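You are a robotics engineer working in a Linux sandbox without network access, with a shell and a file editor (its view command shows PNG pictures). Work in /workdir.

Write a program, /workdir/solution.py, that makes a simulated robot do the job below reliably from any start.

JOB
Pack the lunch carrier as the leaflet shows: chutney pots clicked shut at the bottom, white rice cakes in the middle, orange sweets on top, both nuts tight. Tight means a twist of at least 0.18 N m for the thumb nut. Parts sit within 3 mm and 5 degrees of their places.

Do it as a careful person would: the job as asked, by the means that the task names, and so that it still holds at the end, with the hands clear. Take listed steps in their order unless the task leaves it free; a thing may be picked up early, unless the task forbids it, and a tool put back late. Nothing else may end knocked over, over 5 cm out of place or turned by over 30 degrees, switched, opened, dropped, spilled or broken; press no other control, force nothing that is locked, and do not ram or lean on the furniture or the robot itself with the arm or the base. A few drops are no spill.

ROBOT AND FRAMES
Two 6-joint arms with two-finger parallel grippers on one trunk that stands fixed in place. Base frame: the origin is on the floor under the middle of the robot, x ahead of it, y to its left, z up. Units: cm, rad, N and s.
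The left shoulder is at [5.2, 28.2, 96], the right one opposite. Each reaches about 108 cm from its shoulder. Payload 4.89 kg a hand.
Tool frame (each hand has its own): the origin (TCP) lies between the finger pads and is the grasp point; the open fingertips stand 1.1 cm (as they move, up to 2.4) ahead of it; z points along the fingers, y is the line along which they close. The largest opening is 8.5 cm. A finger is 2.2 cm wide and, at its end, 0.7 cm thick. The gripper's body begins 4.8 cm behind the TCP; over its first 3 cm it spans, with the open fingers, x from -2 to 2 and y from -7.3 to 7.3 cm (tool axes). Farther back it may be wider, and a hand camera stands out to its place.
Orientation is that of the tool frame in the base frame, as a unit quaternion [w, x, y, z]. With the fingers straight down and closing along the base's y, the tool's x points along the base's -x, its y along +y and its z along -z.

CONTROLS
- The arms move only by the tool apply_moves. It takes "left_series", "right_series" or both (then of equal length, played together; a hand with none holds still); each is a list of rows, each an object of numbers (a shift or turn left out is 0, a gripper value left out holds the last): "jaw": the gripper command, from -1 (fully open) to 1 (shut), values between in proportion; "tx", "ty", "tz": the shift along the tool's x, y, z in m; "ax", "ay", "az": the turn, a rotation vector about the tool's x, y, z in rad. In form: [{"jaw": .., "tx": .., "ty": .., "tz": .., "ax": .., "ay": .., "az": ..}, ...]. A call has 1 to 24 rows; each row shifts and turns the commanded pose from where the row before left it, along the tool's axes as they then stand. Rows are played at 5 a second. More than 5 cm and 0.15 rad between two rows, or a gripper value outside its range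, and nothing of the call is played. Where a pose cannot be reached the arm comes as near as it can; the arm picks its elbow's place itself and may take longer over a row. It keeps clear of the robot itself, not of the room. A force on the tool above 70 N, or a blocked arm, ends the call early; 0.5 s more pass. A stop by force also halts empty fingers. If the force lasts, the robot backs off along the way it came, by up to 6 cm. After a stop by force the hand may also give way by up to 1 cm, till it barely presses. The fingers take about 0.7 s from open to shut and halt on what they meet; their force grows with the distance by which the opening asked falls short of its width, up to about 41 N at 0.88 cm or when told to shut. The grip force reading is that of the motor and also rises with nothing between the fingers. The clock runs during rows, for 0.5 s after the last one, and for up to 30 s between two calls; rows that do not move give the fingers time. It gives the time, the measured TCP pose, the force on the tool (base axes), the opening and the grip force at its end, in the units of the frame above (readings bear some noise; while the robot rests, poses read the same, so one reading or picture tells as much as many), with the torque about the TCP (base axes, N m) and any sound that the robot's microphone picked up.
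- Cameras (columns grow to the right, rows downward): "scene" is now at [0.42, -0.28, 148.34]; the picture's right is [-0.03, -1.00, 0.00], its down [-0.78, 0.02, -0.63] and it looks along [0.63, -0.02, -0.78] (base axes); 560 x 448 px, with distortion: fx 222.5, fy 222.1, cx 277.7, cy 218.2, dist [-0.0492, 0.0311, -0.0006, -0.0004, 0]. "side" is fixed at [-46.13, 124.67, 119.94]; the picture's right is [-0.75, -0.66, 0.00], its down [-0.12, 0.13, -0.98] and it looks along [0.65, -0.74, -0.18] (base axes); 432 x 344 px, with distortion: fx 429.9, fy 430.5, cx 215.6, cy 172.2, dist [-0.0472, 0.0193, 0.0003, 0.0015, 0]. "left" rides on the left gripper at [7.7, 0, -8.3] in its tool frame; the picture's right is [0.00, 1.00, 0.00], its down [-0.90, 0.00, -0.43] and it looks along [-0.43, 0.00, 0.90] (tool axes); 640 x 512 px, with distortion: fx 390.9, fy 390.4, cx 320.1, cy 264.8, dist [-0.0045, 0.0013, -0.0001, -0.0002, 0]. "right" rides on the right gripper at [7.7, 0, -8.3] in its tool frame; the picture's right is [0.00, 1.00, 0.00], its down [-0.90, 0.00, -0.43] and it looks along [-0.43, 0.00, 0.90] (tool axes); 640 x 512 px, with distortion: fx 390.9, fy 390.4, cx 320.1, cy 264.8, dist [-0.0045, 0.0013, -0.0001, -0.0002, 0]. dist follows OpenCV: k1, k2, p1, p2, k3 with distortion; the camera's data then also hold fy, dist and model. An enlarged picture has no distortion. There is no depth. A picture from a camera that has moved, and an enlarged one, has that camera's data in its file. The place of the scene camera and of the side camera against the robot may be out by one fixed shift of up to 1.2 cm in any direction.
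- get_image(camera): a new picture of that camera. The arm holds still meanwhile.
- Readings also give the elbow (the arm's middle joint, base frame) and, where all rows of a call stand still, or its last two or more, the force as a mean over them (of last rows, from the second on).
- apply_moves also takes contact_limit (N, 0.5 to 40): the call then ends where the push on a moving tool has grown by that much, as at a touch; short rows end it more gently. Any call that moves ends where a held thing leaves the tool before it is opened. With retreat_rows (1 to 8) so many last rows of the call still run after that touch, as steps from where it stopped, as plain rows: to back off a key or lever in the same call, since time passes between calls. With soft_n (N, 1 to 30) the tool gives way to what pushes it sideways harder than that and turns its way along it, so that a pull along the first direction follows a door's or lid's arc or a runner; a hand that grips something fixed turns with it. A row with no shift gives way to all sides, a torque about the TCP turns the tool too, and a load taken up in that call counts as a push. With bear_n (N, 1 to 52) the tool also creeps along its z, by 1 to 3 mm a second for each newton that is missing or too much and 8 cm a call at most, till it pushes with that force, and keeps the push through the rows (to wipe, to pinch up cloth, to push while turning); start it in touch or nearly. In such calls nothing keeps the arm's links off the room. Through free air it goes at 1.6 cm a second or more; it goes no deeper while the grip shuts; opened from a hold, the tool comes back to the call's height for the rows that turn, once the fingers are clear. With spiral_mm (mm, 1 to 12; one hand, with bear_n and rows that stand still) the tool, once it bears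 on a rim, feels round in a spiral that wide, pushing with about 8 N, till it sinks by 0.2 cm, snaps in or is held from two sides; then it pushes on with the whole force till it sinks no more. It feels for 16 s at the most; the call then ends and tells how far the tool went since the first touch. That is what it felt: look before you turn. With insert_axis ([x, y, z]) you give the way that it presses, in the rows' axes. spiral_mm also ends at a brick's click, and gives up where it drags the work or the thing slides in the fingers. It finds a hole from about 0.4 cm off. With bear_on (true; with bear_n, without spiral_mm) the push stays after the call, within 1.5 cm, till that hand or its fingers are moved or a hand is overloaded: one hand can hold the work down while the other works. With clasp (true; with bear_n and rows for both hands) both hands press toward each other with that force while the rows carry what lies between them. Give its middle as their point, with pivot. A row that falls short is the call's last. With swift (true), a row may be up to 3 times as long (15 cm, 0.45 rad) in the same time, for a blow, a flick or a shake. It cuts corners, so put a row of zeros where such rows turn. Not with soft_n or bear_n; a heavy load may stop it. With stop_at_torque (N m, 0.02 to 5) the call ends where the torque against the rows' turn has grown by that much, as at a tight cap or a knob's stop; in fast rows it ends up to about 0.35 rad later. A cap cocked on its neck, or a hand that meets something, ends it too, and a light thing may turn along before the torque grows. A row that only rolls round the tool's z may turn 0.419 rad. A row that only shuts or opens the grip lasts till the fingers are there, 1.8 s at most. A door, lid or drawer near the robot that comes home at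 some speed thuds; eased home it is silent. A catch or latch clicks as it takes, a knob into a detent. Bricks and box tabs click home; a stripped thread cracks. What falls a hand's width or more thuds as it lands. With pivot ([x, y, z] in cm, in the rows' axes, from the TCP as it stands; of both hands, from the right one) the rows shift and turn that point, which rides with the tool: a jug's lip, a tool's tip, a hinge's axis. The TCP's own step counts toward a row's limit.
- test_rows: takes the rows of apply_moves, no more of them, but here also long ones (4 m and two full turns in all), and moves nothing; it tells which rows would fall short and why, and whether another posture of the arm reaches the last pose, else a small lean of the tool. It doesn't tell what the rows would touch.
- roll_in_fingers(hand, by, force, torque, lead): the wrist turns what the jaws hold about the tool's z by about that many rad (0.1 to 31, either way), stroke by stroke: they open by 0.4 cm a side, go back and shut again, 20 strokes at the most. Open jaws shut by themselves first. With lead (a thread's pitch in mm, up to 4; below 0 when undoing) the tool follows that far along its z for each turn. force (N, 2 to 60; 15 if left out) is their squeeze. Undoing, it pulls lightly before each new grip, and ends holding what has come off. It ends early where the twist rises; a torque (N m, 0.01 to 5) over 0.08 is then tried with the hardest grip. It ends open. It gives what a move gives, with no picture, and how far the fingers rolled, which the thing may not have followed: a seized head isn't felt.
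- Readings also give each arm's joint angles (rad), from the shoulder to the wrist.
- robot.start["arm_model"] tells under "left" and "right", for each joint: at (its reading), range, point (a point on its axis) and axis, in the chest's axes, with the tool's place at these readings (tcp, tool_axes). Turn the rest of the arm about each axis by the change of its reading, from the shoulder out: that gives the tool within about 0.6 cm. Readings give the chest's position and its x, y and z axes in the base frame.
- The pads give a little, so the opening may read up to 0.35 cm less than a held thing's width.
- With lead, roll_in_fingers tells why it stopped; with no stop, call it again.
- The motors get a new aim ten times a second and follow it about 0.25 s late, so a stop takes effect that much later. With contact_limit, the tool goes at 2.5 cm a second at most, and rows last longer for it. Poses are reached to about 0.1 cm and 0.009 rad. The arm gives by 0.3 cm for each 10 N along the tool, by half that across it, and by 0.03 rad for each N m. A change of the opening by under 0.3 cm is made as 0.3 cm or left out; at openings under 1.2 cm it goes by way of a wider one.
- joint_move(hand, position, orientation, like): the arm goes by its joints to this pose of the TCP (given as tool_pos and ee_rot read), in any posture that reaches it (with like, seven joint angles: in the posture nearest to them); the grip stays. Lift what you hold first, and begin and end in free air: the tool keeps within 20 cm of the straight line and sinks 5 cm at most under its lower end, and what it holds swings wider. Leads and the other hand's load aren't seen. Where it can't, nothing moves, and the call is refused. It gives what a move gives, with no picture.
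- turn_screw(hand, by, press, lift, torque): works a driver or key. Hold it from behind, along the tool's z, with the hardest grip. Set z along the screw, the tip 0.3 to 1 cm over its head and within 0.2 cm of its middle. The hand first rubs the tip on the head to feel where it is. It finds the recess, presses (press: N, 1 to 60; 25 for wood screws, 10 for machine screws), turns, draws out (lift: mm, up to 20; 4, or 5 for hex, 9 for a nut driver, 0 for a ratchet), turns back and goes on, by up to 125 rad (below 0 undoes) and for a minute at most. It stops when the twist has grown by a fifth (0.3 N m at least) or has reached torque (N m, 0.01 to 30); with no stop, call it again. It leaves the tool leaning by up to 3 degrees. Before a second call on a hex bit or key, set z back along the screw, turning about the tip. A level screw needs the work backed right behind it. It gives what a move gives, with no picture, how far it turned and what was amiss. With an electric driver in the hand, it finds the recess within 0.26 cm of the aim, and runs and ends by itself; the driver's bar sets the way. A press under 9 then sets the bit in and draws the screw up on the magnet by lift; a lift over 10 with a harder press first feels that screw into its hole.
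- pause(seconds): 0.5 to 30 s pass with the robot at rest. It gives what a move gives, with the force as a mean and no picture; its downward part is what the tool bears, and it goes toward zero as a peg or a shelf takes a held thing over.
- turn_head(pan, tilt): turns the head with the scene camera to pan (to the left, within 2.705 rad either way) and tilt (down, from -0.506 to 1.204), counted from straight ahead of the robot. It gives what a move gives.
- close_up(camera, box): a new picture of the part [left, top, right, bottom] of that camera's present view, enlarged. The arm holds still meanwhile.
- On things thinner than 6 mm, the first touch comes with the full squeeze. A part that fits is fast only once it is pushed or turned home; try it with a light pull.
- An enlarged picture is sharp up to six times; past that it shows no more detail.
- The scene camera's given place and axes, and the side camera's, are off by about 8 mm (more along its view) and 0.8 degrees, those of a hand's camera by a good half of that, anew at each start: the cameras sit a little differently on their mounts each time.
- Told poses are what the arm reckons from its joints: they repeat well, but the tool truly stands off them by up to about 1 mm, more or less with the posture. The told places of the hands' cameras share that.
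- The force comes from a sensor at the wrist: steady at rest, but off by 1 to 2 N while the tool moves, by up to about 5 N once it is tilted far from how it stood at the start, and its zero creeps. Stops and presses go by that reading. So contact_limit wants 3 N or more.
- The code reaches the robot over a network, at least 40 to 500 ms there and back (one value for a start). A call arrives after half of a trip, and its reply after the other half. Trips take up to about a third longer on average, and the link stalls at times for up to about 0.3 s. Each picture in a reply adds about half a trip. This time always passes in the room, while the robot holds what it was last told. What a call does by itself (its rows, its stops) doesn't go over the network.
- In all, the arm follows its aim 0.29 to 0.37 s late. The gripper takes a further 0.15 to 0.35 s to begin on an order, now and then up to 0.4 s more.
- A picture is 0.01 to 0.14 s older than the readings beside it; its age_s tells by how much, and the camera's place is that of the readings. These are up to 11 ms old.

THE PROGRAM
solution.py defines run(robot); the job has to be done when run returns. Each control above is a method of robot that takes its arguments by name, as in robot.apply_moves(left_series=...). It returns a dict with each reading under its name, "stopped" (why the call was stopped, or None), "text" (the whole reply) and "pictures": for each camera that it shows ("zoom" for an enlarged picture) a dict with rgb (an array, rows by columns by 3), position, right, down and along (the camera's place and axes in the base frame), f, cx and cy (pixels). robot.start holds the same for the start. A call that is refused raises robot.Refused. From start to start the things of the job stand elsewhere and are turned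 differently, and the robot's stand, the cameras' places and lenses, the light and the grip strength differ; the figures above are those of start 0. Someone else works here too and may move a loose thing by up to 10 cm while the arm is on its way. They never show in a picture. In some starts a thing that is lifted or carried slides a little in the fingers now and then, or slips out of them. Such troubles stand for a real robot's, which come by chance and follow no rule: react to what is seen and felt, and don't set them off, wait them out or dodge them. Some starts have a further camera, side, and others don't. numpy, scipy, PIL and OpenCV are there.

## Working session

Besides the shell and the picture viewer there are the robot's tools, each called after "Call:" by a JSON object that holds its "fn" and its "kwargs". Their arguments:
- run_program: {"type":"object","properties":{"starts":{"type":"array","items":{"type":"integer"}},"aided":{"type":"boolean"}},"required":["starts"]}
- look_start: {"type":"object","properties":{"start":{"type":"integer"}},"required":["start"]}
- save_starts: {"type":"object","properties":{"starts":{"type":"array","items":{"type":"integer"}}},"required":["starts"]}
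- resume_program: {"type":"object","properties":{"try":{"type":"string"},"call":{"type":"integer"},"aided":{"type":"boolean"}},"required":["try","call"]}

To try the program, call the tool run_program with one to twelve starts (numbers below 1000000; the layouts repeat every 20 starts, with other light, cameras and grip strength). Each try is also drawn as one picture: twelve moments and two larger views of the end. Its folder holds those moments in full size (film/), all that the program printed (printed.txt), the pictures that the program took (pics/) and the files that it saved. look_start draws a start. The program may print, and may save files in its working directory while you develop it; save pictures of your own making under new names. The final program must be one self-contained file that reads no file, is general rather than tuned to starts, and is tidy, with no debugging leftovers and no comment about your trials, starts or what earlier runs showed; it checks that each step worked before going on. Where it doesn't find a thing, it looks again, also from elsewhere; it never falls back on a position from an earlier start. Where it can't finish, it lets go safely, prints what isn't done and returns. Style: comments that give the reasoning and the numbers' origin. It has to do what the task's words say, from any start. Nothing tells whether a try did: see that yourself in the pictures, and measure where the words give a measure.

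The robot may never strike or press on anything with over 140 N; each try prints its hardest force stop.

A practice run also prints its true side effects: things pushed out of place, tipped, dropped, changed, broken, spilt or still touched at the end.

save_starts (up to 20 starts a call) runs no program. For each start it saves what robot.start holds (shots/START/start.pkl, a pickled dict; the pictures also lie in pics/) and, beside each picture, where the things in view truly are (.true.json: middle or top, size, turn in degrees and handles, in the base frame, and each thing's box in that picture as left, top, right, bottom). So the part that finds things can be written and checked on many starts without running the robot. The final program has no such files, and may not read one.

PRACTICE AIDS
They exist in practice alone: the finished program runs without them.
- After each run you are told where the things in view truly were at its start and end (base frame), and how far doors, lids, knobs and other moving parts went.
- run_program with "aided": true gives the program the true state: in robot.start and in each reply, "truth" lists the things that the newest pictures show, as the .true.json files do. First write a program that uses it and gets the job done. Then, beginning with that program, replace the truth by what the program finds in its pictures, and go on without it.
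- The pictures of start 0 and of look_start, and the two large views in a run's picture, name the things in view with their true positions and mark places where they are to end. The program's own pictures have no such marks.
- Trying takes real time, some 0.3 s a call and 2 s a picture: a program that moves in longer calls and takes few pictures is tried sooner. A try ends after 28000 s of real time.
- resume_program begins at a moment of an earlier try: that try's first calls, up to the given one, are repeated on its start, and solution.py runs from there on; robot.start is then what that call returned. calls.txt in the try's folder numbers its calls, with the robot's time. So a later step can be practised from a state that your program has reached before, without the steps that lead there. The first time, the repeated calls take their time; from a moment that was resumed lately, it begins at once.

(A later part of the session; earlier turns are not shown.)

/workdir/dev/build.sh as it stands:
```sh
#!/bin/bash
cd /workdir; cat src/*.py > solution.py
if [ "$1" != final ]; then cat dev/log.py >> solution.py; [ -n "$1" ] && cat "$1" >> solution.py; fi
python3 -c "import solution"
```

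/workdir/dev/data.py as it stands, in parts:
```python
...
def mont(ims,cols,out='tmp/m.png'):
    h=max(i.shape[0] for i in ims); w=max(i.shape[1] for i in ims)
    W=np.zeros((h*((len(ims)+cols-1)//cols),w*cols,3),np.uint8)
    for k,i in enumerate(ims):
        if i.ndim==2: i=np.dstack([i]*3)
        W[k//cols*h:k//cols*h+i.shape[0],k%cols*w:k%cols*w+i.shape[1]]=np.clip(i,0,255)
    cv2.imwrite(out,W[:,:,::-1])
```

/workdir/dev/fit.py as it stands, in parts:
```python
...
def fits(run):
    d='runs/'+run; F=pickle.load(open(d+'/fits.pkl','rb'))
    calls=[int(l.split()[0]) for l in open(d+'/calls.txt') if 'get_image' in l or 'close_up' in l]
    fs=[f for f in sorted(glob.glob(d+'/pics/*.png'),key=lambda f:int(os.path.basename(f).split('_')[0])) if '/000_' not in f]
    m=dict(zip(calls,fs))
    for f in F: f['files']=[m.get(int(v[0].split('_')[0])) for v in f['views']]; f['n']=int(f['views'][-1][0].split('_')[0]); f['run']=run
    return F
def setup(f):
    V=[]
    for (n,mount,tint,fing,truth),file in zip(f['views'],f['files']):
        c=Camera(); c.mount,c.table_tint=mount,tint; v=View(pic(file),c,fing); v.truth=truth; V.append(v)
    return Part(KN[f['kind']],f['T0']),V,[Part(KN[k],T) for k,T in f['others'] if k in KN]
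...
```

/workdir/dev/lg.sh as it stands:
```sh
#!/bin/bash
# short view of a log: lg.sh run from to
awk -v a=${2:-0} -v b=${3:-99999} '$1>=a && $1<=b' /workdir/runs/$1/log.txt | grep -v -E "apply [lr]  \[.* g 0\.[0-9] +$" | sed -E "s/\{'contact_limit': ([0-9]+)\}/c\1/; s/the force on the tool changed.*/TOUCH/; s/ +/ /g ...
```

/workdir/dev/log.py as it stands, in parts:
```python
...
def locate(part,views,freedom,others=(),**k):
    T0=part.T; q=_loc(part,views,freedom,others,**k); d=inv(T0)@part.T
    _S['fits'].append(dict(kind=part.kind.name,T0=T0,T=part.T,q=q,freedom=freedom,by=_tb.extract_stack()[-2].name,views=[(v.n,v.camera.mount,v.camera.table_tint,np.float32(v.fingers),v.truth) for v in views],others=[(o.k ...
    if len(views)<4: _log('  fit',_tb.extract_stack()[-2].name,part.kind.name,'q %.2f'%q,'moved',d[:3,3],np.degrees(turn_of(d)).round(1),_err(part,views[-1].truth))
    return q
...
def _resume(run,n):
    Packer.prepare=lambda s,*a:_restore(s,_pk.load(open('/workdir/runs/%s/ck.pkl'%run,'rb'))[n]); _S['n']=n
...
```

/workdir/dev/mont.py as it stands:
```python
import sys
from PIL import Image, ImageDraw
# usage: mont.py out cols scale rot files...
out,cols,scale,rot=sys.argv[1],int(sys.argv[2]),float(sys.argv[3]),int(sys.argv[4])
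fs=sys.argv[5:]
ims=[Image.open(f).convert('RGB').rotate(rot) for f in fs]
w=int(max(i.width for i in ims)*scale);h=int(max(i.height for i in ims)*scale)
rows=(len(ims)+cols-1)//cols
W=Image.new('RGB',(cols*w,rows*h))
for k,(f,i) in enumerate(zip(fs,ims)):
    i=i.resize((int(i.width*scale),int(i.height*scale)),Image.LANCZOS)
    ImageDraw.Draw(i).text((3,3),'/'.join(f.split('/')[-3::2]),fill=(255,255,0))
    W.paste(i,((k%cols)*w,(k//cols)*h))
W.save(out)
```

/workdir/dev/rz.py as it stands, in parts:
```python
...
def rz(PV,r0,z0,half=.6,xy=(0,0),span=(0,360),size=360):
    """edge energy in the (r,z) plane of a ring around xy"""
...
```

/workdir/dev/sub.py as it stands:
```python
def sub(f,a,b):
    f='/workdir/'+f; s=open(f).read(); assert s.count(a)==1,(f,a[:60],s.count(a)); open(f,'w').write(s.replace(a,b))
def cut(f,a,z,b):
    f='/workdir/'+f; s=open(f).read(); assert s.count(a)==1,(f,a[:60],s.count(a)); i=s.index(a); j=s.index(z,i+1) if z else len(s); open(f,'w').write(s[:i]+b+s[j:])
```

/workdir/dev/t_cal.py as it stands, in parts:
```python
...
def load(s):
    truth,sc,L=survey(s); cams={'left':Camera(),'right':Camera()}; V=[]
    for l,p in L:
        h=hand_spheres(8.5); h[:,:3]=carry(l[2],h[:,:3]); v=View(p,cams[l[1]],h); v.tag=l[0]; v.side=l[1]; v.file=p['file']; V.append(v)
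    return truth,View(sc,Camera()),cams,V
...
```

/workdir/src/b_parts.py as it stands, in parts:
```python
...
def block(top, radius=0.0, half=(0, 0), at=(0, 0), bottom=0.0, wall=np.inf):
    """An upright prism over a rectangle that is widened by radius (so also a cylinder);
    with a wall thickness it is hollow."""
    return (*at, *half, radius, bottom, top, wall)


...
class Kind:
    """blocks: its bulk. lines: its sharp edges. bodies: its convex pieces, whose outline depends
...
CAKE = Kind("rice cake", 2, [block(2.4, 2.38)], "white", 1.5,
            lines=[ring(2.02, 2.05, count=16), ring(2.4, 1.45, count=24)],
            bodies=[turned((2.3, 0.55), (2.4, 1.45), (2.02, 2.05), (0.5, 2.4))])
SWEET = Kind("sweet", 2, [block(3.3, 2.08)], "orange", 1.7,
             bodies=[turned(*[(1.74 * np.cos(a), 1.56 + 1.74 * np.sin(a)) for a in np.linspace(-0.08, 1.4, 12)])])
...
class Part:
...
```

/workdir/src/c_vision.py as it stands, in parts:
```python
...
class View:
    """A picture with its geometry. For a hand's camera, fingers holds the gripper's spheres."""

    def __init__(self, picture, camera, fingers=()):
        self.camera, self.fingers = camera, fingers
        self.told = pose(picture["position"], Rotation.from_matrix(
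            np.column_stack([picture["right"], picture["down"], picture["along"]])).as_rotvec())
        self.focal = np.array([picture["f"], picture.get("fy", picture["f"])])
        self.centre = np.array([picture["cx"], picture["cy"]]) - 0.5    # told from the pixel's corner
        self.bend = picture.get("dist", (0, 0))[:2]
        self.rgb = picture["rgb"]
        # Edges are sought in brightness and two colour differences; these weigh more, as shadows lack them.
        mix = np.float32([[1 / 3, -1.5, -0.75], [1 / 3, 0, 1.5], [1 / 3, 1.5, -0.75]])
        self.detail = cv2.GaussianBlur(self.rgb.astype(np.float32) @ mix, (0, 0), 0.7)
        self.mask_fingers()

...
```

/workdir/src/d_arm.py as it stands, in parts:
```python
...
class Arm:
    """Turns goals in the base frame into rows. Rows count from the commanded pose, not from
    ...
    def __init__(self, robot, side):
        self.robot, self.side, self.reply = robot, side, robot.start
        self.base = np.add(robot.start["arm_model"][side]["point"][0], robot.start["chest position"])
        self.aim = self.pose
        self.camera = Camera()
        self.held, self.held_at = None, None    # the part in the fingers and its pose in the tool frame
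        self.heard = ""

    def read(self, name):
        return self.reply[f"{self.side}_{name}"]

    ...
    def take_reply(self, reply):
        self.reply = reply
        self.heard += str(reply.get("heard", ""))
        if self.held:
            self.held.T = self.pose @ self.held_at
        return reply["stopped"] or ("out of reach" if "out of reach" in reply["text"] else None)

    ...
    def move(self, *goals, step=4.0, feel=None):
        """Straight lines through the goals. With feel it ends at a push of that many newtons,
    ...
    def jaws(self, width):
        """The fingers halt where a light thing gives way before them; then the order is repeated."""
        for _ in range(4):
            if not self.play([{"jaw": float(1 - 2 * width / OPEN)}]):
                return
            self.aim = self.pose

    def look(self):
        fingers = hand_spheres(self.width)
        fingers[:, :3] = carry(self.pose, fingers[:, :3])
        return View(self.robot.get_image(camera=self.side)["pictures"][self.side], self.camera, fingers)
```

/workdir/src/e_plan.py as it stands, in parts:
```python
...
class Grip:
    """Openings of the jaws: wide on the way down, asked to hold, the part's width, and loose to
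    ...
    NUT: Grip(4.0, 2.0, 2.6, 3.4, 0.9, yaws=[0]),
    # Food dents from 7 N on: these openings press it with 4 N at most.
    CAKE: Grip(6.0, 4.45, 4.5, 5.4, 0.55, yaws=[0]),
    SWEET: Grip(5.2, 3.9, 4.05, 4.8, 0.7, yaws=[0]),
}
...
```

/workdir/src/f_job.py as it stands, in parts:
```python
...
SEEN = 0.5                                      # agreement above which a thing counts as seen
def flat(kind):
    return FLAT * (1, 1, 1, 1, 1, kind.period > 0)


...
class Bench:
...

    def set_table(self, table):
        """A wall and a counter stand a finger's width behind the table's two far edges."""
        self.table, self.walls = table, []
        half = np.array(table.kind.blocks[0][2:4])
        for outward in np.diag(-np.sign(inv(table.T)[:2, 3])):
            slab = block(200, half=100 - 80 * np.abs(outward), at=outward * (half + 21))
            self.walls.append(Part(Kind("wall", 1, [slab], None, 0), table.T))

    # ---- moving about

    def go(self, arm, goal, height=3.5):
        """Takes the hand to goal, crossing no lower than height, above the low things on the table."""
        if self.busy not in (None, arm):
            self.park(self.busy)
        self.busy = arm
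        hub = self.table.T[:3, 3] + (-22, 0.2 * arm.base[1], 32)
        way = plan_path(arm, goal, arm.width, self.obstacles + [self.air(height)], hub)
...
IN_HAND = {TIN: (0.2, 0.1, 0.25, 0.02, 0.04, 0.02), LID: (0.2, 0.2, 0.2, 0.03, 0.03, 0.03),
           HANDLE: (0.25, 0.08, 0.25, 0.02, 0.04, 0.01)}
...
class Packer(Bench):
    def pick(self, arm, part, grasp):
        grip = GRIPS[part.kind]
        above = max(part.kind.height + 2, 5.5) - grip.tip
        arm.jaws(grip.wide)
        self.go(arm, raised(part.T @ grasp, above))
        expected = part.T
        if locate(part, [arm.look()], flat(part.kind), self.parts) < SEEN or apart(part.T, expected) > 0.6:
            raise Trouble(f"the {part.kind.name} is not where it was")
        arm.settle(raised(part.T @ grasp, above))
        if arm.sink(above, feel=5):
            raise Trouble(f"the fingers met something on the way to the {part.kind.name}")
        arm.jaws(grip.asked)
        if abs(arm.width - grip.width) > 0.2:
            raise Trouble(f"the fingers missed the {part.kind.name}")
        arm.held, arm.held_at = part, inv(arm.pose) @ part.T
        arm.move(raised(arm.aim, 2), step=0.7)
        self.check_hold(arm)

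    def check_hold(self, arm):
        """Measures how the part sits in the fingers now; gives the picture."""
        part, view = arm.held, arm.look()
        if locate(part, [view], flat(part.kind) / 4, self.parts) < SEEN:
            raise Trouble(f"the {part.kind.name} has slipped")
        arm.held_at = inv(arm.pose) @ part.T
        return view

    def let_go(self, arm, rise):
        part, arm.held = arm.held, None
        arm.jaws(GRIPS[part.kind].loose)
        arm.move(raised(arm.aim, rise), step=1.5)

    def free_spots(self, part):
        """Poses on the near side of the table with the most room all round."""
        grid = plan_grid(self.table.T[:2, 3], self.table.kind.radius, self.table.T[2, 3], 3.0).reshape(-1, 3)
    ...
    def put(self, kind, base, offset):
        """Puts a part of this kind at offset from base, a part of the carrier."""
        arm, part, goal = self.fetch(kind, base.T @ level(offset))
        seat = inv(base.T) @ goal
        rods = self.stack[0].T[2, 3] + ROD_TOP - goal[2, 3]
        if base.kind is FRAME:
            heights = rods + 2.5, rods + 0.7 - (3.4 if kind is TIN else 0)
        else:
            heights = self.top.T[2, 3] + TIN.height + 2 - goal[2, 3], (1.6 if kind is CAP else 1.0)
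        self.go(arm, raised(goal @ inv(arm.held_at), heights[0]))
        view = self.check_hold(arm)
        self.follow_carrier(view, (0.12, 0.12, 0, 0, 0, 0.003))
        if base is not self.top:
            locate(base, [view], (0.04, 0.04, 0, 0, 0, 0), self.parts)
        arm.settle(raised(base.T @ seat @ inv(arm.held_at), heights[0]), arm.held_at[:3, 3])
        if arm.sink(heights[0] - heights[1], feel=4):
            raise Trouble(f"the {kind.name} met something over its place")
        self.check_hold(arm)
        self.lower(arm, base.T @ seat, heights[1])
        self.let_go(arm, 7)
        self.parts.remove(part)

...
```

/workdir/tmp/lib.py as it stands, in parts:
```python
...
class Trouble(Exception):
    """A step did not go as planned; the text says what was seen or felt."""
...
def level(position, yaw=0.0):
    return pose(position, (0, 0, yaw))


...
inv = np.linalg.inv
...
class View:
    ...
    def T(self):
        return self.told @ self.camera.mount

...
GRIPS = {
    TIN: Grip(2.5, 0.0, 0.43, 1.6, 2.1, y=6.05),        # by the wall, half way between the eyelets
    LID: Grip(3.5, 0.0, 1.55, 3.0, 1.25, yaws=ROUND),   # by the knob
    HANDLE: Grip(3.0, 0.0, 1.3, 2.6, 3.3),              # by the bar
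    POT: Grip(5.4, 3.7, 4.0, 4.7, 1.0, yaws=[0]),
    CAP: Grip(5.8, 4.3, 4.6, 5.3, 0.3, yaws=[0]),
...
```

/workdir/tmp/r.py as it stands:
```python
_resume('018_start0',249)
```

```bash
cd /workdir && ls runs | tail -1; dev/lg.sh $(ls runs | tail -1) | grep -v -E " c[45] .*g [0-9.]+ $| plan |IN_PLACE" | head -150
```

```text
019_start0
249 DO_STEP rice cake tin
252 fit pick rice cake q 0.97 moved [-0.02 0 0] err [0.05 0 0.08]
257 r [77.9 -32.79 77.22] F [-0.2 0.3 0.2] w 5.02 g 1.9 the held thing left the tool; the commanded pose i
260 fit check_hold rice cake q 0.76 moved [0.06 -0.02 0] err [0.09 -0.01 0.06]
262 fit check_hold rice cake q 0.51 moved [-0.04 0.01 0] err [0.03 -0.05 0.09]
262 fit follow_carrier tin q 0.90 moved [-0.02 -0.02 0] err [0.06 0.01 0.08] yaw 0.1
267 fit check_hold rice cake q 0.26 moved [0.01 -0.01 0] err [0.05 -0.05 0]
267 !! TROUBLE in do_step the rice cake has slipped
267 real 25 s
```

```bash
cd /workdir && head -3 runs/019_start0/calls.txt; ls runs/019_start0/pics | head -20; grep -A3 " 257 " runs/019_start0/log.txt | cut -c1-200; sed -i "s|    m=dict(zip(calls,fs))|    m=dict(zip(calls[::-1],fs[::-1]))|" dev/fit.py; S=420 python3 dev/cr.py 019_start0:260:cake 262:cake 267:cake
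```

```text
1 2.9 s apply_moves
2 5.4 s apply_moves
3 6.3 s apply_moves
288_right.json
288_right.png
292_right.json
292_right.png
300_right.json
300_right.png
302_right.json
302_right.png
308_right.json
308_right.png
 257  456.3      apply r  [77.9, -32.79, 77.22] F [-0.2, 0.3, 0.2] Mz -0.01 w 5.02 g 1.9  the held thing left the tool; the commanded pose i
 258  457.2      apply r  [77.91, -32.79, 77.24] F [-0.2, -0.1, 0.0] Mz 0.0 w 4.52 g 0.9  
 260  458.7   fit check_hold rice cake q 0.76 moved [ 0.06 -0.02  0.  ] [ 0. -0.  0.] err [ 0.09 -0.01  0.06] tilt 0
 262  463.9   fit check_hold rice cake q 0.51 moved [-0.04  0.01 -0.  ] [0. 0. 0.] err [ 0.03 -0.05  0.09] tilt 0
```

View /workdir/tmp/m.png

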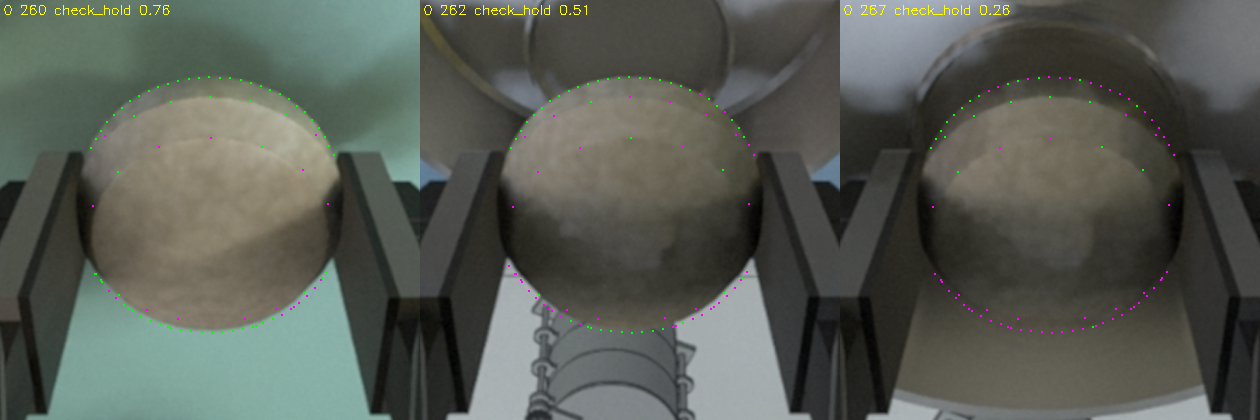

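```bash
cd /workdir && python3 - <<'EOF'
import sys; sys.path.insert(0,'dev')
from sub import *
sub('src/c_vision.py','''    def __init__(self, picture, camera, fingers=()):
''','''    def __init__(self, picture, camera, fingers=(), scale=1.0):
''')
sub('src/c_vision.py','''        self.focal = np.array([picture["f"], picture.get("fy", picture["f"])])
        self.centre = np.array([picture["cx"], picture["cy"]]) - 0.5 ''','''        self.focal = scale * np.array([picture["f"], picture.get("fy", picture["f"])])
        self.centre = scale * np.array([picture["cx"], picture["cy"]]) - 0.5 ''')
sub('src/c_vision.py','''self.rgb = picture["rgb"]''','''self.rgb = cv2.resize(picture["rgb"], None, fx=scale, fy=scale, interpolation=cv2.INTER_AREA)''')
sub('src/d_arm.py','def look(self):','def look(self, scale=1.0):')
sub('src/d_arm.py','self.camera, fingers)','self.camera, fingers, scale)')
cut('src/f_job.py','    def check_hold(','    def let_go','''    def check_hold(self, arm):
        """Measures how the part sits in the fingers now. So close up, half the pixels are plenty,
        and faint edges in the hand's shadow stand out better."""
        part, view = arm.held, arm.look(0.5)
        if abs(arm.width - GRIPS[part.kind].width) > 0.2:
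            raise Trouble(f"the {part.kind.name} has slipped out")
        others = [other for other in self.parts if other is not part]
        firm, slid = Part(part.kind, part.T), Part(part.kind, part.T)
        agreed, fit = max((locate(firm, [view], flat(part.kind) / 6, others), firm),
                          (locate(slid, [view], IN_HAND.get(part.kind, (0.3, 0.06, 0.3, 0, 0, 0)), others) - 0.1, slid),
                          key=lambda rated: rated[0])
        if agreed > SEEN:
            part.T, arm.held_at = fit.T, inv(arm.pose) @ fit.T

''')
sub('src/f_job.py','''        view = self.check_hold(arm)
''','''        self.check_hold(arm)
        view = arm.look()
''')
sub('dev/log.py',"np.float32(v.fingers),v.truth)","np.float32(v.fingers),v.truth,v.rgb.shape[1]/640)")
sub('dev/fit.py',"(n,mount,tint,fing,truth),file","(n,mount,tint,fing,truth,*sc),file")
sub('dev/fit.py',"View(pic(file),c,fing)","View(pic(file),c,fing,*([scale] if scale else sc))")
sub('dev/fit.py',"def setup(f):","def setup(f,scale=None):")
EOF
dev/build.sh tmp/r.py
```

```text
(no output)
```

Call:
{"fn": "resume_program", "kwargs": {"try": "018_start0", "call": 249, "aided": true}}

```text
start 0: the program ran to its end; ended at 567 s after 78 calls; force stops 0; side effects: tf sweet0 is still touched; picture: runs/020_start0/film.png
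truly, at the start (base frame, cm): carrier frame middle [72.5, -3.2, 81.5], turned -44.0 degrees; lunch tin middle [58.4, -14.7, 76.2], turned 44.0 degrees; lunch tin middle [45.0, -0.1, 76.2], turned -42.0 degrees; lunch tin middle [58.4, 11.1, 76.2], turned -41.0 degrees; carrier lid middle [96.8, -18.9, 75.2], turned -46.0 degrees; carrier handle middle [78.7, 4.2, 76.6], turned -43.0 degrees; chutney pot middle [75.0, -27.2, 75.7], turned -43.0 degrees; rice cake middle [77.8, -32.8, 75.6], turned 138.0 degrees; sweet ball middle [79.2, -43.6, 75.6], turned 32.0 degrees; chutney pot middle [77.4, -21.5, 75.7], turned 138.0 degrees; rice cake middle [83.2, -26.8, 75.6], turned 138.0 degrees; sweet ball middle [90.2, -32.8, 76.0], turned -122.0 degrees; pot lid middle [83.3, -13.0, 74.6], turned 128.0 degrees; thumb nut middle [66.0, 26.7, 74.9], turned -93.0 degrees; pot lid middle [88.9, -7.6, 74.6], turned 161.0 degrees; thumb nut middle [65.8, 18.8, 74.9], turned 71.0 degrees
truly, at the end (base frame, cm): carrier frame middle [72.5, -3.2, 81.5], turned -44.0 degrees; lunch tin middle [72.6, -3.1, 76.8], turned -44.0 degrees; lunch tin middle [72.5, -3.2, 80.9], turned -44.0 degrees; lunch tin middle [72.5, -3.2, 85.0], turned -44.0 degrees; carrier lid middle [96.8, -18.9, 75.2], turned -46.0 degrees; carrier handle middle [55.3, -18.0, 76.6], turned -44.0 degrees; rice cake middle [74.7, -1.1, 80.3], turned 174.0 degrees; sweet ball middle [71.0, -4.7, 84.8], turned 28.0 degrees; sweet ball middle [90.2, -32.8, 76.0], turned -122.0 degrees; thumb nut middle [66.0, 26.7, 74.9], turned -93.0 degrees; thumb nut middle [65.8, 18.8, 74.9], turned 71.0 degrees; lunch carrier leaflet middle [92.9, 10.9, 87.3], turned -45.0 degrees; lunch tray middle [80.5, -29.8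, 74.5], turned -42.0 degrees; light switch rocker middle [69.6, 48.4, 119.3], turned to 7.0 degrees (shut -7.0, open 7.0)
truly, parts that move: light switch rocker turns from -7 (shut) to 7 (open) degrees: 7 at the start, 7 to 7 on the way, 7 at the end; top tea counter drawer slides from 0 (shut) to 475 (open) mm: 0 at the start, 0 to 0 on the way, 0 at the end
TROUBLE the sweet does not go down
```

```bash
cd /workdir && ls runs | tail -1; dev/lg.sh $(ls runs | tail -1) | grep -v -E " c[45] .*g [0-9.]+ $| plan |IN_PLACE|follow_carrier tin q 0.[89]" | sed 's/fit //; s/check_hold/hold/; s/moved//' | head -150
```

```text
020_start0
249 DO_STEP rice cake tin
252 pick rice cake q 0.97  [0 0.01 0] err [0.06 0.01 0.08]
257 r [77.87 -32.72 77.14] F [0.0 0.0 0.0] w 5.25 g 1.3 the held thing left the tool; the commanded pose i
258 r [77.88 -32.72 77.17] F [0.1 0.0 0.3] w 4.52 g 1.1 
260 hold rice cake q 0.86  [0.01 0.04 0] err [0.05 -0.05 0.05]
260 hold rice cake q 0.86  [0.09 0.03 -0.13] err [0.13 -0.04 -0.09]
262 hold rice cake q 0.80  [-0.02 0.05 0] err [0.05 -0.05 0.06]
262 hold rice cake q 0.79  [0.07 0.04 -0.15] err [0.12 0.01 -0.09]
267 hold rice cake q 0.37  [0.03 -0.04 0] err [0 0.04 0.1]
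267 hold rice cake q 0.27  [0.57 -0.05 -0.34] err [0.38 0.43 -0.24]
272 r c3 [74.75 -1.06 81.87] F [0.0 0.4 1.6] w 4.52 g 1.2 
277 in_place rice cake q 0.74  [-0.09 -0.04 0] err [0.02 0.05 0.08]
277 in_place frame q 0.90  [0 0 0] err [0.05 0.01 0.08] yaw -0.3
277 DO_STEP tin frame
281 pick tin q 0.91  [0.02 -0.01 0] [0 0 0.1] err [0.02 -0.05 0.08] yaw -0.3
286 l [54.45 6.55 78.65] F [0.0 -1.7 0.4] w 0.43 g 37.8 
288 hold tin q 0.91  [0.06 0.05 0] [0 0 0.6] err [0 -0.03 0.06] yaw 0.4
288 hold tin q 0.91  [0.05 0.04 -0.02] [0.1 0.2 0.6] err [0.01 -0.02 0.04] yaw 0.3
290 hold tin q 0.85  [0 -0.01 0] [0 0 -0.1] err [-0.07 -0.05 0.07] yaw 0.1
290 hold tin q 0.88  [-0.02 -0.02 0] [0.1 0.2 -0.1] err [-0.06 -0.04 0.06] yaw 0.0
291 put frame q 0.94  [0.01 0.01 0] err [-0.02 -0.04 0.08] yaw -0.3
296 hold tin q 0.88  [-0.03 0 0] err [-0.03 -0.09 0.12] yaw 0.1
296 hold tin q 0.86  [-0.05 -0.01 -0.02] [0.1 0.3 -0.1] err [-0.02 -0.08 0.1] yaw 0.0
300 l c3 [68.27 -7.47 87.43] F [-0.2 -1.8 0.8] w 0.43 g 37.6 TOUCH
305 in_place tin q 0.99  [0.1 0.01 0] [0 0 0.3] err [-0.09 0.02 0.08] yaw -0.0
305 in_place frame q 1.00  [0.04 -0.04 0] err [-0.01 0.01 0.08] yaw -0.3
305 DO_STEP sweet tin
309 pick sweet q 1.00  [-0.04 0.01 0] err [0 -0.09 0.13]
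314 r [79.18 -43.74 77.0] F [0.6 0.0 0.0] w 4.16 g 5.8 
316 hold sweet q 0.92  [0.05 -0.06 0] err [0.04 -0.02 0.12]
316 hold sweet q 0.94  [0.08 -0.06 -0.03] err [0.06 0 0.08]
318 hold sweet q 0.94  [-0.01 0.01 0] err [0.03 -0.02 0.11]
318 hold sweet q 0.94  [0.05 0.01 -0.09] err [0.07 0.02 0.02]
323 hold sweet q 0.63  [0 0 0] err [-0.03 -0.03 0.07]
323 hold sweet q 0.75  [-0.89 0 0.81] err [-0.65 -0.68 0.88]
327 r c4 [70.98 -4.74 86.2] F [0.1 0.2 0.2] w 4.16 g 5.9 TOUCH
327 !! TROUBLE in do_step the sweet does not go down
327 real 120 s
```

```bash
cd /workdir && python3 - <<'EOF'
import sys; sys.path.insert(0,'dev')
from sub import *
f='src/f_job.py'
sub(f,'others) - 0.1, slid)','others) - 0.2, slid)')
sub(f,'''        """A wall and a counter stand a finger's width behind the table's two far edges."""''','''        """A wall and a counter stand a finger's width behind the table's two far edges; higher up,
        a light switch stands out from the wall."""''')
sub(f,'''            slab = block(200, half=100 - 80 * np.abs(outward), at=outward * (half + 21))
            self.walls.append(Part(Kind("wall", 1, [slab], None, 0), table.T))''','''            slabs = [block(200, half=100 - 80 * np.abs(outward), at=outward * (half + 20 + gap), bottom=bottom)
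                     for gap, bottom in ((1, 0), (-2.5, 33))]
            self.walls.append(Part(Kind("wall", 1, slabs, None, 0), table.T))''')
sub(f,'''        arm.jaws(grip.asked)
        if abs''','''        for asked in grip.asked - np.array([0, 0.08, 0.16, 0.24]):
            # Food is gripped no harder than needed. The jaws make no small steps, so they start afresh.
            arm.jaws(asked)
            if arm.read("gripper_force") > 1.2:
                break
            arm.jaws(grip.loose)
        if abs''')
sub('src/e_plan.py','''    # Food dents from 7 N on: these openings press it with 4 N at most.
    CAKE: Grip(6.0, 4.45, 4.5, 5.4, 0.55, yaws=[0]),
    SWEET: Grip(5.2, 3.9, 4.05, 4.8, 0.7, yaws=[0]),''','''    # Food dents from 7 N on: these openings press it with about 2 N.
    CAKE: Grip(6.0, 4.3, 4.35, 5.4, 0.55, yaws=[0]),
    SWEET: Grip(5.2, 4.05, 4.1, 4.8, 0.7, yaws=[0]),''')
EOF
echo "_resume('020_start0',305)" > tmp/r.py; dev/build.sh tmp/r.py
cat > dev/l.sh <<'EOF'
#!/bin/bash
/workdir/dev/lg.sh "$@" | grep -v -E " c[45] .*g [0-9.]+ $| plan |IN_PLACE|follow_carrier tin q 0.[89]" | sed 's/fit //; s/check_hold/hold/; s/moved //'
EOF
chmod +x dev/l.sh
```

```text
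(no output)
```

Call:
{"fn": "resume_program", "kwargs": {"try": "020_start0", "call": 305, "aided": true}}

```text
start 0: the program ran to its end; ended at 538 s after 2 calls; force stops 0; side effects: none; picture: runs/021_start0/film.png
truly, at the start (base frame, cm): carrier frame middle [72.5, -3.2, 81.5], turned -44.0 degrees; lunch tin middle [58.4, -14.7, 76.2], turned 44.0 degrees; lunch tin middle [45.0, -0.1, 76.2], turned -42.0 degrees; lunch tin middle [58.4, 11.1, 76.2], turned -41.0 degrees; carrier lid middle [96.8, -18.9, 75.2], turned -46.0 degrees; carrier handle middle [78.7, 4.2, 76.6], turned -43.0 degrees; chutney pot middle [75.0, -27.2, 75.7], turned -43.0 degrees; rice cake middle [77.8, -32.8, 75.6], turned 138.0 degrees; sweet ball middle [79.2, -43.6, 75.6], turned 32.0 degrees; chutney pot middle [77.4, -21.5, 75.7], turned 138.0 degrees; rice cake middle [83.2, -26.8, 75.6], turned 138.0 degrees; sweet ball middle [90.2, -32.8, 76.0], turned -122.0 degrees; pot lid middle [83.3, -13.0, 74.6], turned 128.0 degrees; thumb nut middle [66.0, 26.7, 74.9], turned -93.0 degrees; pot lid middle [88.9, -7.6, 74.6], turned 161.0 degrees; thumb nut middle [65.8, 18.8, 74.9], turned 71.0 degrees
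truly, at the end (base frame, cm): carrier frame middle [72.5, -3.2, 81.5], turned -44.0 degrees; lunch tin middle [72.6, -3.1, 76.8], turned -44.0 degrees; lunch tin middle [72.5, -3.2, 80.9], turned -44.0 degrees; lunch tin middle [72.5, -3.2, 85.0], turned -44.0 degrees; carrier lid middle [96.8, -18.9, 75.2], turned -46.0 degrees; carrier handle middle [55.3, -18.0, 76.6], turned -44.0 degrees; rice cake middle [74.7, -1.1, 80.3], turned 174.0 degrees; sweet ball middle [79.2, -43.6, 75.6], turned 32.0 degrees; sweet ball middle [90.2, -32.8, 76.0], turned -122.0 degrees; thumb nut middle [66.0, 26.7, 74.9], turned -93.0 degrees; thumb nut middle [65.8, 18.8, 74.9], turned 71.0 degrees; light switch rocker middle [69.6, 48.4, 119.3], turned to 7.0 degrees (shut -7.0, open 7.0)
truly, parts that move: light switch rocker turns from -7 (shut) to 7 (open) degrees: 7 at the start, 7 to 7 on the way, 7 at the end
TROUBLE no clear way for the right arm
```

```bash
cd /workdir && dev/l.sh $(ls runs | tail -1) | head -150
```

```text
305 DO_STEP sweet tin
307 !! TROUBLE in do_step no clear way for the right arm
307 real 5 s
```

```bash
cd /workdir && grep plan runs/021_start0/log.txt runs/020_start0/log.txt | grep sweet | cut -c1-200; python3 - <<'EOF'
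import json,glob
for s in range(20):
    out=set()
    for f in glob.glob(f'/workdir/shots/{s}/pics/*.true.json'):
        for t in json.load(open(f))['things']:
            if not any(k in t['name'] for k in('carrier frame','tin','carrier lid','handle','chutney','cake','sweet','pot lid','nut')): out.add((t['name'],tuple(t['centre'])))
    if out: print(s,out)
EOF
```

```text
runs/021_start0/log.txt: 305    0.0   plan sweet [ 79.23 -43.67] cost 1.93 right lean -0 yaw 50 -> 46 [70.32 -5.33 83.28] 0.1s
runs/021_start0/log.txt: 305    0.0   plan sweet [ 90.24 -32.83] cost 2.17 right lean -0 yaw -40 -> 46 [70.32 -5.33 83.28] 0.1s
runs/020_start0/log.txt: 305  531.3   plan sweet [ 79.23 -43.67] cost 1.93 right lean -0 yaw 50 -> 46 [70.32 -5.33 83.28] 0.1s
runs/020_start0/log.txt: 305  531.3   plan sweet [ 90.24 -32.83] cost 2.11 right lean -0 yaw -40 -> 46 [70.32 -5.33 83.28] 0.1s
```

```bash
cd /workdir && python3 dev/mont.py tmp/m.png 4 0.7 0 $(for s in 1 3 6 9 10 12 15 17; do echo shots/$s/pics/000_scene.png; done) || ls shots/1/pics
```

```text
(no output)
```

View /workdir/tmp/m.png

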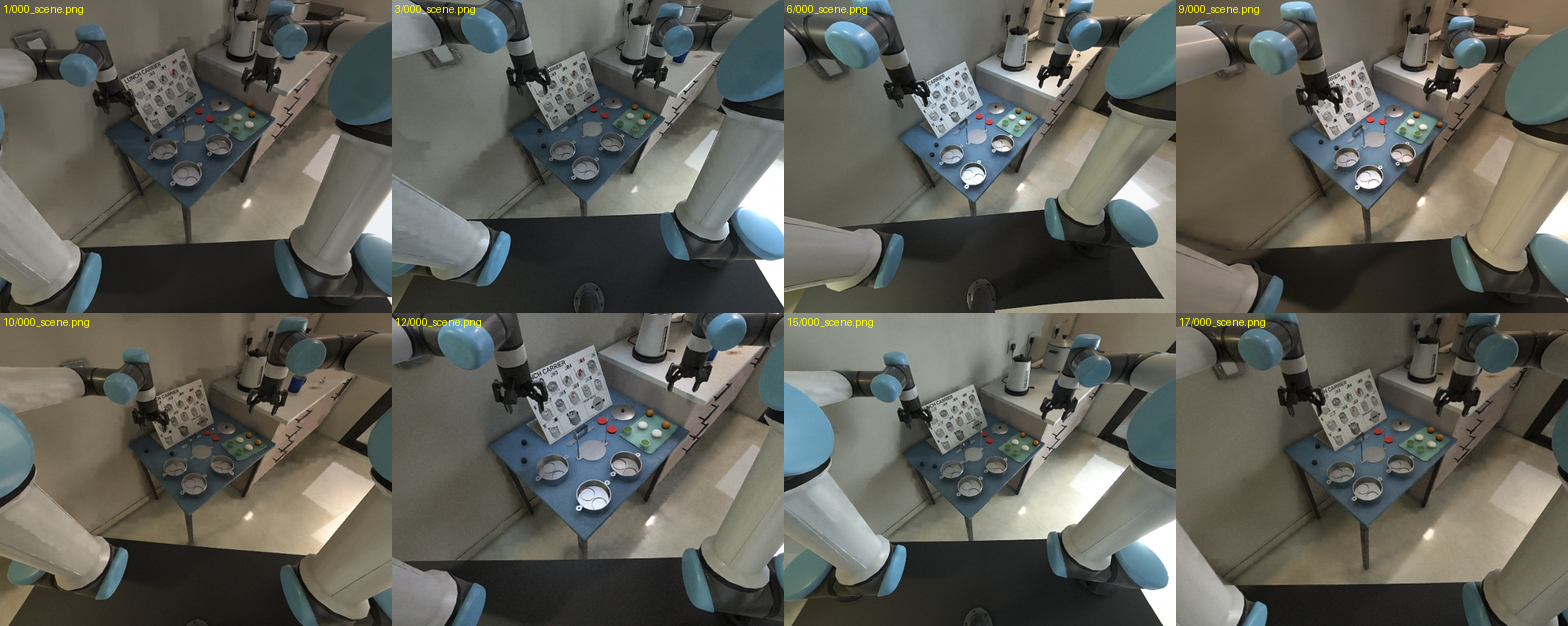

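```bash
cd /workdir && python3 - <<'EOF'
import sys; sys.path.insert(0,'dev')
from sub import *
f='src/f_job.py'
cut(f,'    def set_table(','    # ---- moving about','''    def set_table(self, table):
        """The table stands in a corner. Behind its far left edge is a wall, from which a light switch
        stands out; behind its far right edge is a counter with a kettle on it."""
        self.table, self.walls = table, []
        half = np.array(table.kind.blocks[0][2:4])
        for outward in np.diag(-np.sign(inv(table.T)[:2, 3])):
            steps = [(-2.5, 200)] if table.T[1, :2] @ outward > 0 else [(0.5, 19), (5, 200)]
            slabs = [block(top, half=100 - 80 * np.abs(outward), at=outward * (half + 20 + gap)) for gap, top in steps]
            self.walls.append(Part(Kind("wall", 1, slabs, None, 0), table.T))

''')
EOF
dev/build.sh tmp/r.py
```

```text
(no output)
```

Call:
{"fn": "resume_program", "kwargs": {"try": "020_start0", "call": 305, "aided": true}}

```text
start 0: the program ran to its end; ended at 579 s after 30 calls; force stops 0; side effects: none; picture: runs/022_start0/film.png
truly, at the start (base frame, cm): carrier frame middle [72.5, -3.2, 81.5], turned -44.0 degrees; lunch tin middle [58.4, -14.7, 76.2], turned 44.0 degrees; lunch tin middle [45.0, -0.1, 76.2], turned -42.0 degrees; lunch tin middle [58.4, 11.1, 76.2], turned -41.0 degrees; carrier lid middle [96.8, -18.9, 75.2], turned -46.0 degrees; carrier handle middle [78.7, 4.2, 76.6], turned -43.0 degrees; chutney pot middle [75.0, -27.2, 75.7], turned -43.0 degrees; rice cake middle [77.8, -32.8, 75.6], turned 138.0 degrees; sweet ball middle [79.2, -43.6, 75.6], turned 32.0 degrees; chutney pot middle [77.4, -21.5, 75.7], turned 138.0 degrees; rice cake middle [83.2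, -26.8, 75.6], turned 138.0 degrees; sweet ball middle [90.2, -32.8, 76.0], turned -122.0 degrees; pot lid middle [83.3, -13.0, 74.6], turned 128.0 degrees; thumb nut middle [66.0, 26.7, 74.9], turned -93.0 degrees; pot lid middle [88.9, -7.6, 74.6], turned 161.0 degrees; thumb nut middle [65.8, 18.8, 74.9], turned 71.0 degrees
truly, at the end (base frame, cm): carrier frame middle [72.5, -3.2, 81.5], turned -44.0 degrees; lunch tin middle [72.6, -3.1, 76.8], turned -44.0 degrees; lunch tin middle [72.5, -3.2, 80.9], turned -44.0 degrees; lunch tin middle [72.5, -3.2, 85.0], turned -44.0 degrees; carrier lid middle [96.8, -18.9, 75.2], turned -46.0 degrees; carrier handle middle [55.3, -18.0, 76.6], turned -44.0 degrees; sweet ball middle [70.4, -5.3, 84.8], turned 28.0 degrees; thumb nut middle [66.0, 26.7, 74.9], turned -93.0 degrees; thumb nut middle [65.8, 18.8, 74.9], turned 71.0 degrees; lunch carrier leaflet middle [92.9, 10.9, 87.3], turned -45.0 degrees; light switch rocker middle [69.6, 48.4, 119.3], turned to 7.0 degrees (shut -7.0, open 7.0); lunch tray middle [80.5, -29.8, 74.5], turned -42.0 degrees
truly, parts that move: light switch rocker turns from -7 (shut) to 7 (open) degrees: 7 at the start, 7 to 7 on the way, 7 at the end; kettle switch turns from 0 (shut) to 14 (open) degrees: 0 at the start, 0 to 0 on the way, 0 at the end; top tea counter drawer slides from 0 (shut) to 475 (open) mm: 0 at the start, 0 to 0 on the way, 0 at the end
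TROUBLE the sweet is not in its place
```

```bash
cd /workdir && dev/l.sh $(ls runs | tail -1) | head -150
```

```text
305 DO_STEP sweet tin
309 pick sweet q 1.00 [-0.02 -0.01 0] err [0.02 -0.09 0.13]
314 r [79.24 -43.66 77.03] F [0.6 0.1 -0.1] w 4.16 g 1.0 
316 r [79.24 -43.66 77.04] F [0.1 0.0 0.0] w 4.16 g 5.7 
318 hold sweet q 0.92 [-0.04 -0.02 0] err [0.01 -0.02 0.09]
318 hold sweet q 0.92 [0 -0.02 -0.06] err [0.04 0.01 0.03]
320 hold sweet q 0.91 [0.02 -0.02 0] err [-0.05 -0.08 0.12]
320 hold sweet q 0.90 [0.09 -0.02 -0.11] err [-0.01 -0.03 0.01]
326 hold sweet q 0.67 [0 0 0] err [0 -0.09 0.1]
326 hold sweet q 0.75 [-0.87 0 0.81] err [-0.61 -0.71 0.91]
330 r c3 [70.42 -5.32 86.24] F [0.4 0.3 2.1] w 4.16 g 5.1 
335 in_place sweet q 0.78 [0.01 -0.3 0] err [0.21 0.17 0.13]
335 in_place frame q 0.83 [0.01 0.02 0] err [0.04 -0.01 0.08] yaw -0.4
335 !! TROUBLE in do_step the sweet is not in its place
335 real 43 s
```

```bash
cd /workdir && S=400 python3 dev/cr.py 022_start0:309:sweet 318:sweet 326:sweet 335:sweet; grep -E "^ 31[4-7]|^ 32[1-9]" runs/022_start0/log.txt | grep apply | cut -c1-140; grep -h -o '"name": "sweet ball[^}]*' shots/0/pics/000_scene.true.json | head -2; python3 -c "
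import json
print([t for t in json.load(open('/workdir/shots/0/pics/000_scene.true.json'))['things'] if t['name'] in('sweet ball','rice cake','thumb nut')][:4])"
```

```text
 314  549.5      apply r  [79.24, -43.66, 77.03] F [0.6, 0.1, -0.1] Mz 0.0 w 4.16 g 1.0  
 315  550.7      apply r  [79.24, -43.66, 77.03] F [0.3, 0.0, -0.3] Mz 0.0 w 4.85 g 0.1  
 316  552.0      apply r  [79.24, -43.66, 77.04] F [0.1, 0.0, 0.0] Mz 0.01 w 4.16 g 5.7  
 325  565.8      apply r {'contact_limit': 4} [70.4, -5.32, 87.31] F [0.3, -0.3, -0.6] Mz 0.0 w 4.16 g 5.7  
 329  569.6      apply r {'contact_limit': 4} [70.42, -5.31, 86.64] F [0.2, 0.0, -0.7] Mz 0.01 w 4.16 g 5.6  
"name": "sweet ball", "centre": [79.2, -43.6, 75.6], "size": [4.2, 4.1, 3.3], "yaw": 32.0, "tilt": 0, "foot_top_z": [74.0, 77.3], "box": [357, 182, 365, 191]
"name": "sweet ball", "centre": [90.2, -32.8, 76.0], "size": [4.2, 4.1, 3.3], "yaw": -122.0, "tilt": 0, "foot_top_z": [74.4, 77.7], "box": [331, 167, 339, 175]
[{'name': 'rice cake', 'centre': [77.8, -32.8, 75.6], 'size': [4.8, 4.7, 2.4], 'yaw': 138.0, 'tilt': 0, 'foot_top_z': [74.4, 76.8], 'box': [334, 184, 345, 192]}, {'name': 'sweet ball', 'centre': [79.2, -43.6, 75.6], 'size': [4.2, 4.1, 3.3], 'yaw': 32.0, 'tilt': 0, 'foot_top_z': [74.0, 77.3], 'box': [357, 182, 365, 191]}, {'name': 'rice cake', 'centre': [83.2, -26.8, 75.6], 'size': [4.8, 4.7, 2.4], 'yaw': 138.0, 'tilt': 0, 'foot_top_z': [74.4, 76.8], 'box': [321, 176, 331, 185]}, {'name': 'sweet ball', 'centre': [90.2, -32.8, 76.0], 'size': [4.2, 4.1, 3.3], 'yaw': -122.0, 'tilt': 0, 'foot_top_z': [74.4, 77.7], 'box': [331, 167, 339, 175]}]
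```

View /workdir/tmp/m.png

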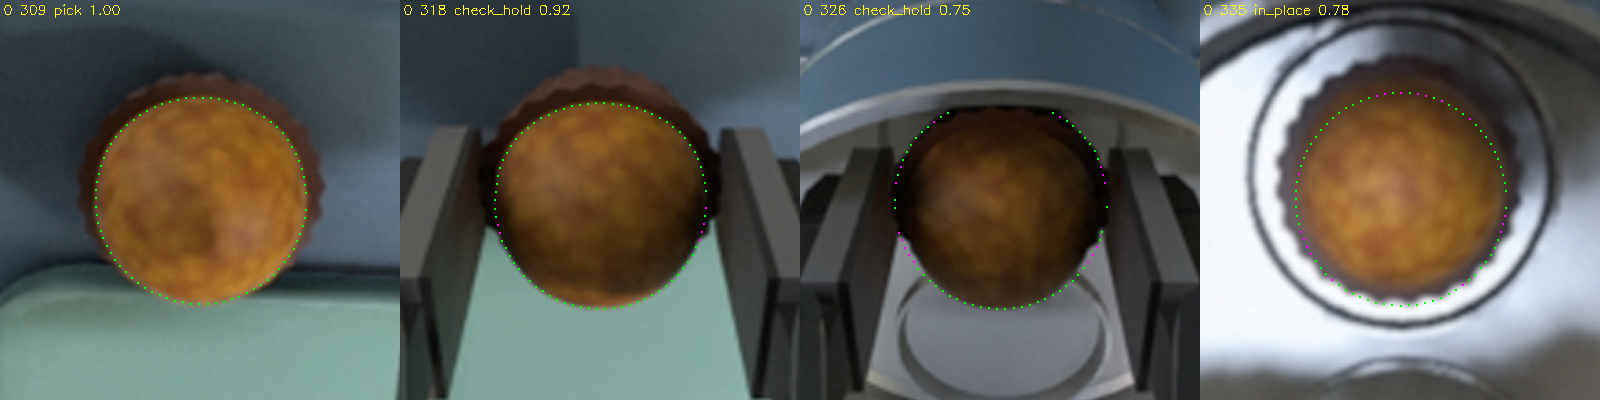

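```bash
cd /workdir && cat > tmp/r.py <<'EOF'
_resume('020_start0',305)
_j=Arm.jaws
def _jaws(s,w):
    if abs(w-4.05)<.001:
        A=s.aim
        for yaw in (0,.1,.25):
            s.move(A@level((0,0,0),yaw)); out=[]
            for a in (4.2,4.15,4.12,4.09,4.06,4.06,4.03,4.03,4.0,4.0,3.97,3.94,3.9,3.85):
                _j(s,a); g=s.read('gripper_force'); s.take_reply(s.robot.pause(seconds=.5)); out.append('%.2f:%.2f/%.1f/%.1f'%(a,s.width,g,s.read('gripper_force'))); _j(s,4.8)
            print(*out)
        raise Trouble('done')
    _j(s,w)
Arm.jaws=_jaws
EOF
dev/build.sh tmp/r.py; cat > tmp/h.py <<'EOF'
import sys; sys.path.insert(0,'dev')
from rz import *
PV=[]
for f in fits('022_start0')+fits('018_start0'):
    if f['kind']=='sweet' and f['q']>.6 and f['freedom'][2]==0:
        p,V,O=setup(f); p.T=f['T0' if f['n']==335 else 'T']; PV+=[(p,v) for v in V if np.linalg.norm(v.T[:3,3]-p.T[:3,3])<50]
mont([rz(PV,1.9,1.2,half=1.,size=440)],1)
EOF
python3 tmp/h.py
```

```text
(no output)
```

Call:
{"fn": "resume_program", "kwargs": {"try": "020_start0", "call": 305, "aided": true}}

```text
start 0: the program ran to its end; ended at 711 s after 138 calls; force stops 0; side effects: none; picture: runs/023_start0/film.png
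truly, at the start (base frame, cm): carrier frame middle [72.5, -3.2, 81.5], turned -44.0 degrees; lunch tin middle [58.4, -14.7, 76.2], turned 44.0 degrees; lunch tin middle [45.0, -0.1, 76.2], turned -42.0 degrees; lunch tin middle [58.4, 11.1, 76.2], turned -41.0 degrees; carrier lid middle [96.8, -18.9, 75.2], turned -46.0 degrees; carrier handle middle [78.7, 4.2, 76.6], turned -43.0 degrees; chutney pot middle [75.0, -27.2, 75.7], turned -43.0 degrees; rice cake middle [77.8, -32.8, 75.6], turned 138.0 degrees; sweet ball middle [79.2, -43.6, 75.6], turned 32.0 degrees; chutney pot middle [77.4, -21.5, 75.7], turned 138.0 degrees; rice cake middle [83.2, -26.8, 75.6], turned 138.0 degrees; sweet ball middle [90.2, -32.8, 76.0], turned -122.0 degrees; pot lid middle [83.3, -13.0, 74.6], turned 128.0 degrees; thumb nut middle [66.0, 26.7, 74.9], turned -93.0 degrees; pot lid middle [88.9, -7.6, 74.6], turned 161.0 degrees; thumb nut middle [65.8, 18.8, 74.9], turned 71.0 degrees
truly, at the end (base frame, cm): carrier frame middle [72.5, -3.2, 81.5], turned -44.0 degrees; lunch tin middle [72.6, -3.1, 76.8], turned -44.0 degrees; lunch tin middle [72.5, -3.2, 80.9], turned -44.0 degrees; lunch tin middle [72.5, -3.2, 85.0], turned -44.0 degrees; carrier lid middle [96.8, -18.9, 75.2], turned -46.0 degrees; carrier handle middle [55.3, -18.0, 76.6], turned -44.0 degrees; sweet ball middle [79.2, -43.7, 75.6], turned 32.0 degrees; sweet ball middle [90.2, -32.8, 76.0], turned -122.0 degrees; thumb nut middle [66.0, 26.7, 74.9], turned -93.0 degrees; thumb nut middle [65.8, 18.8, 74.9], turned 71.0 degrees; lunch tray middle [80.5, -29.8, 74.5], turned -42.0 degrees; light switch rocker middle [69.6, 48.4, 119.3], turned to 7.0 degrees (shut -7.0, open 7.0); kettle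 switch middle [119.6, -45.5, 94.8], turned to 0.0 degrees (shut 0.0, open 14.0); top tea counter drawer middle [122.2, -56.3, 78.7], slid to 0.0 (shut 0.0, open 47.5)
truly, parts that move: light switch rocker turns from -7 (shut) to 7 (open) degrees: 7 at the start, 7 to 7 on the way, 7 at the end; kettle switch turns from 0 (shut) to 14 (open) degrees: 0 at the start, 0 to 0 on the way, 0 at the end; top tea counter drawer slides from 0 (shut) to 475 (open) mm: 0 at the start, 0 to 0 on the way, 0 at the end
4.20:4.19/0.1/0.1 4.15:4.19/0.1/0.0 4.12:4.16/1.2/1.1 4.09:4.16/0.6/0.5 4.06:4.16/2.9/2.7 4.06:4.16/0.7/1.1 4.03:4.16/2.8/2.8 4.03:4.16/3.1/3.4 4.00:4.16/3.6/3.6 4.00:4.16/3.5/3.7 3.97:4.16/4.1/3.3 3.94:4.16/4.5/4.2 3.90:4.16/6.8/6.8 3.85:4.16/8.0/7.3
4.20:4.22/0.0/0.0 4.15:4.19/0.2/0.5 4.12:4.19/0.5/0.3 4.09:4.19/1.7/2.0 4.06:4.19/3.2/2.9 4.06:4.19/1.4/0.9 4.03:4.19/2.9/2.5 4.03:4.19/3.3/3.5 4.00:4.19/3.7/3.4 4.00:4.19/4.3/3.9 3.97:4.19/4.0/3.6 3.94:4.19/3.6/3.5 3.90:4.19/6.6/7.3 3.85:4.19/8.1/7.8
4.20:4.16/0.1/0.1 4.15:4.16/0.1/0.1 4.12:4.16/0.0/0.0 4.09:4.12/0.8/1.0 4.06:4.12/0.2/0.7 4.06:4.12/0.1/0.1 4.03:4.12/2.1/2.3 4.03:4.12/1.3/0.4 4.00:4.12/2.1/2.8 4.00:4.12/2.8/3.0 3.97:4.12/3.3/3.5 3.94:4.12/4.3/3.7 3.90:4.12/3.8/3.9 3.85:4.12/6.9/7.0
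TROUBLE done
```

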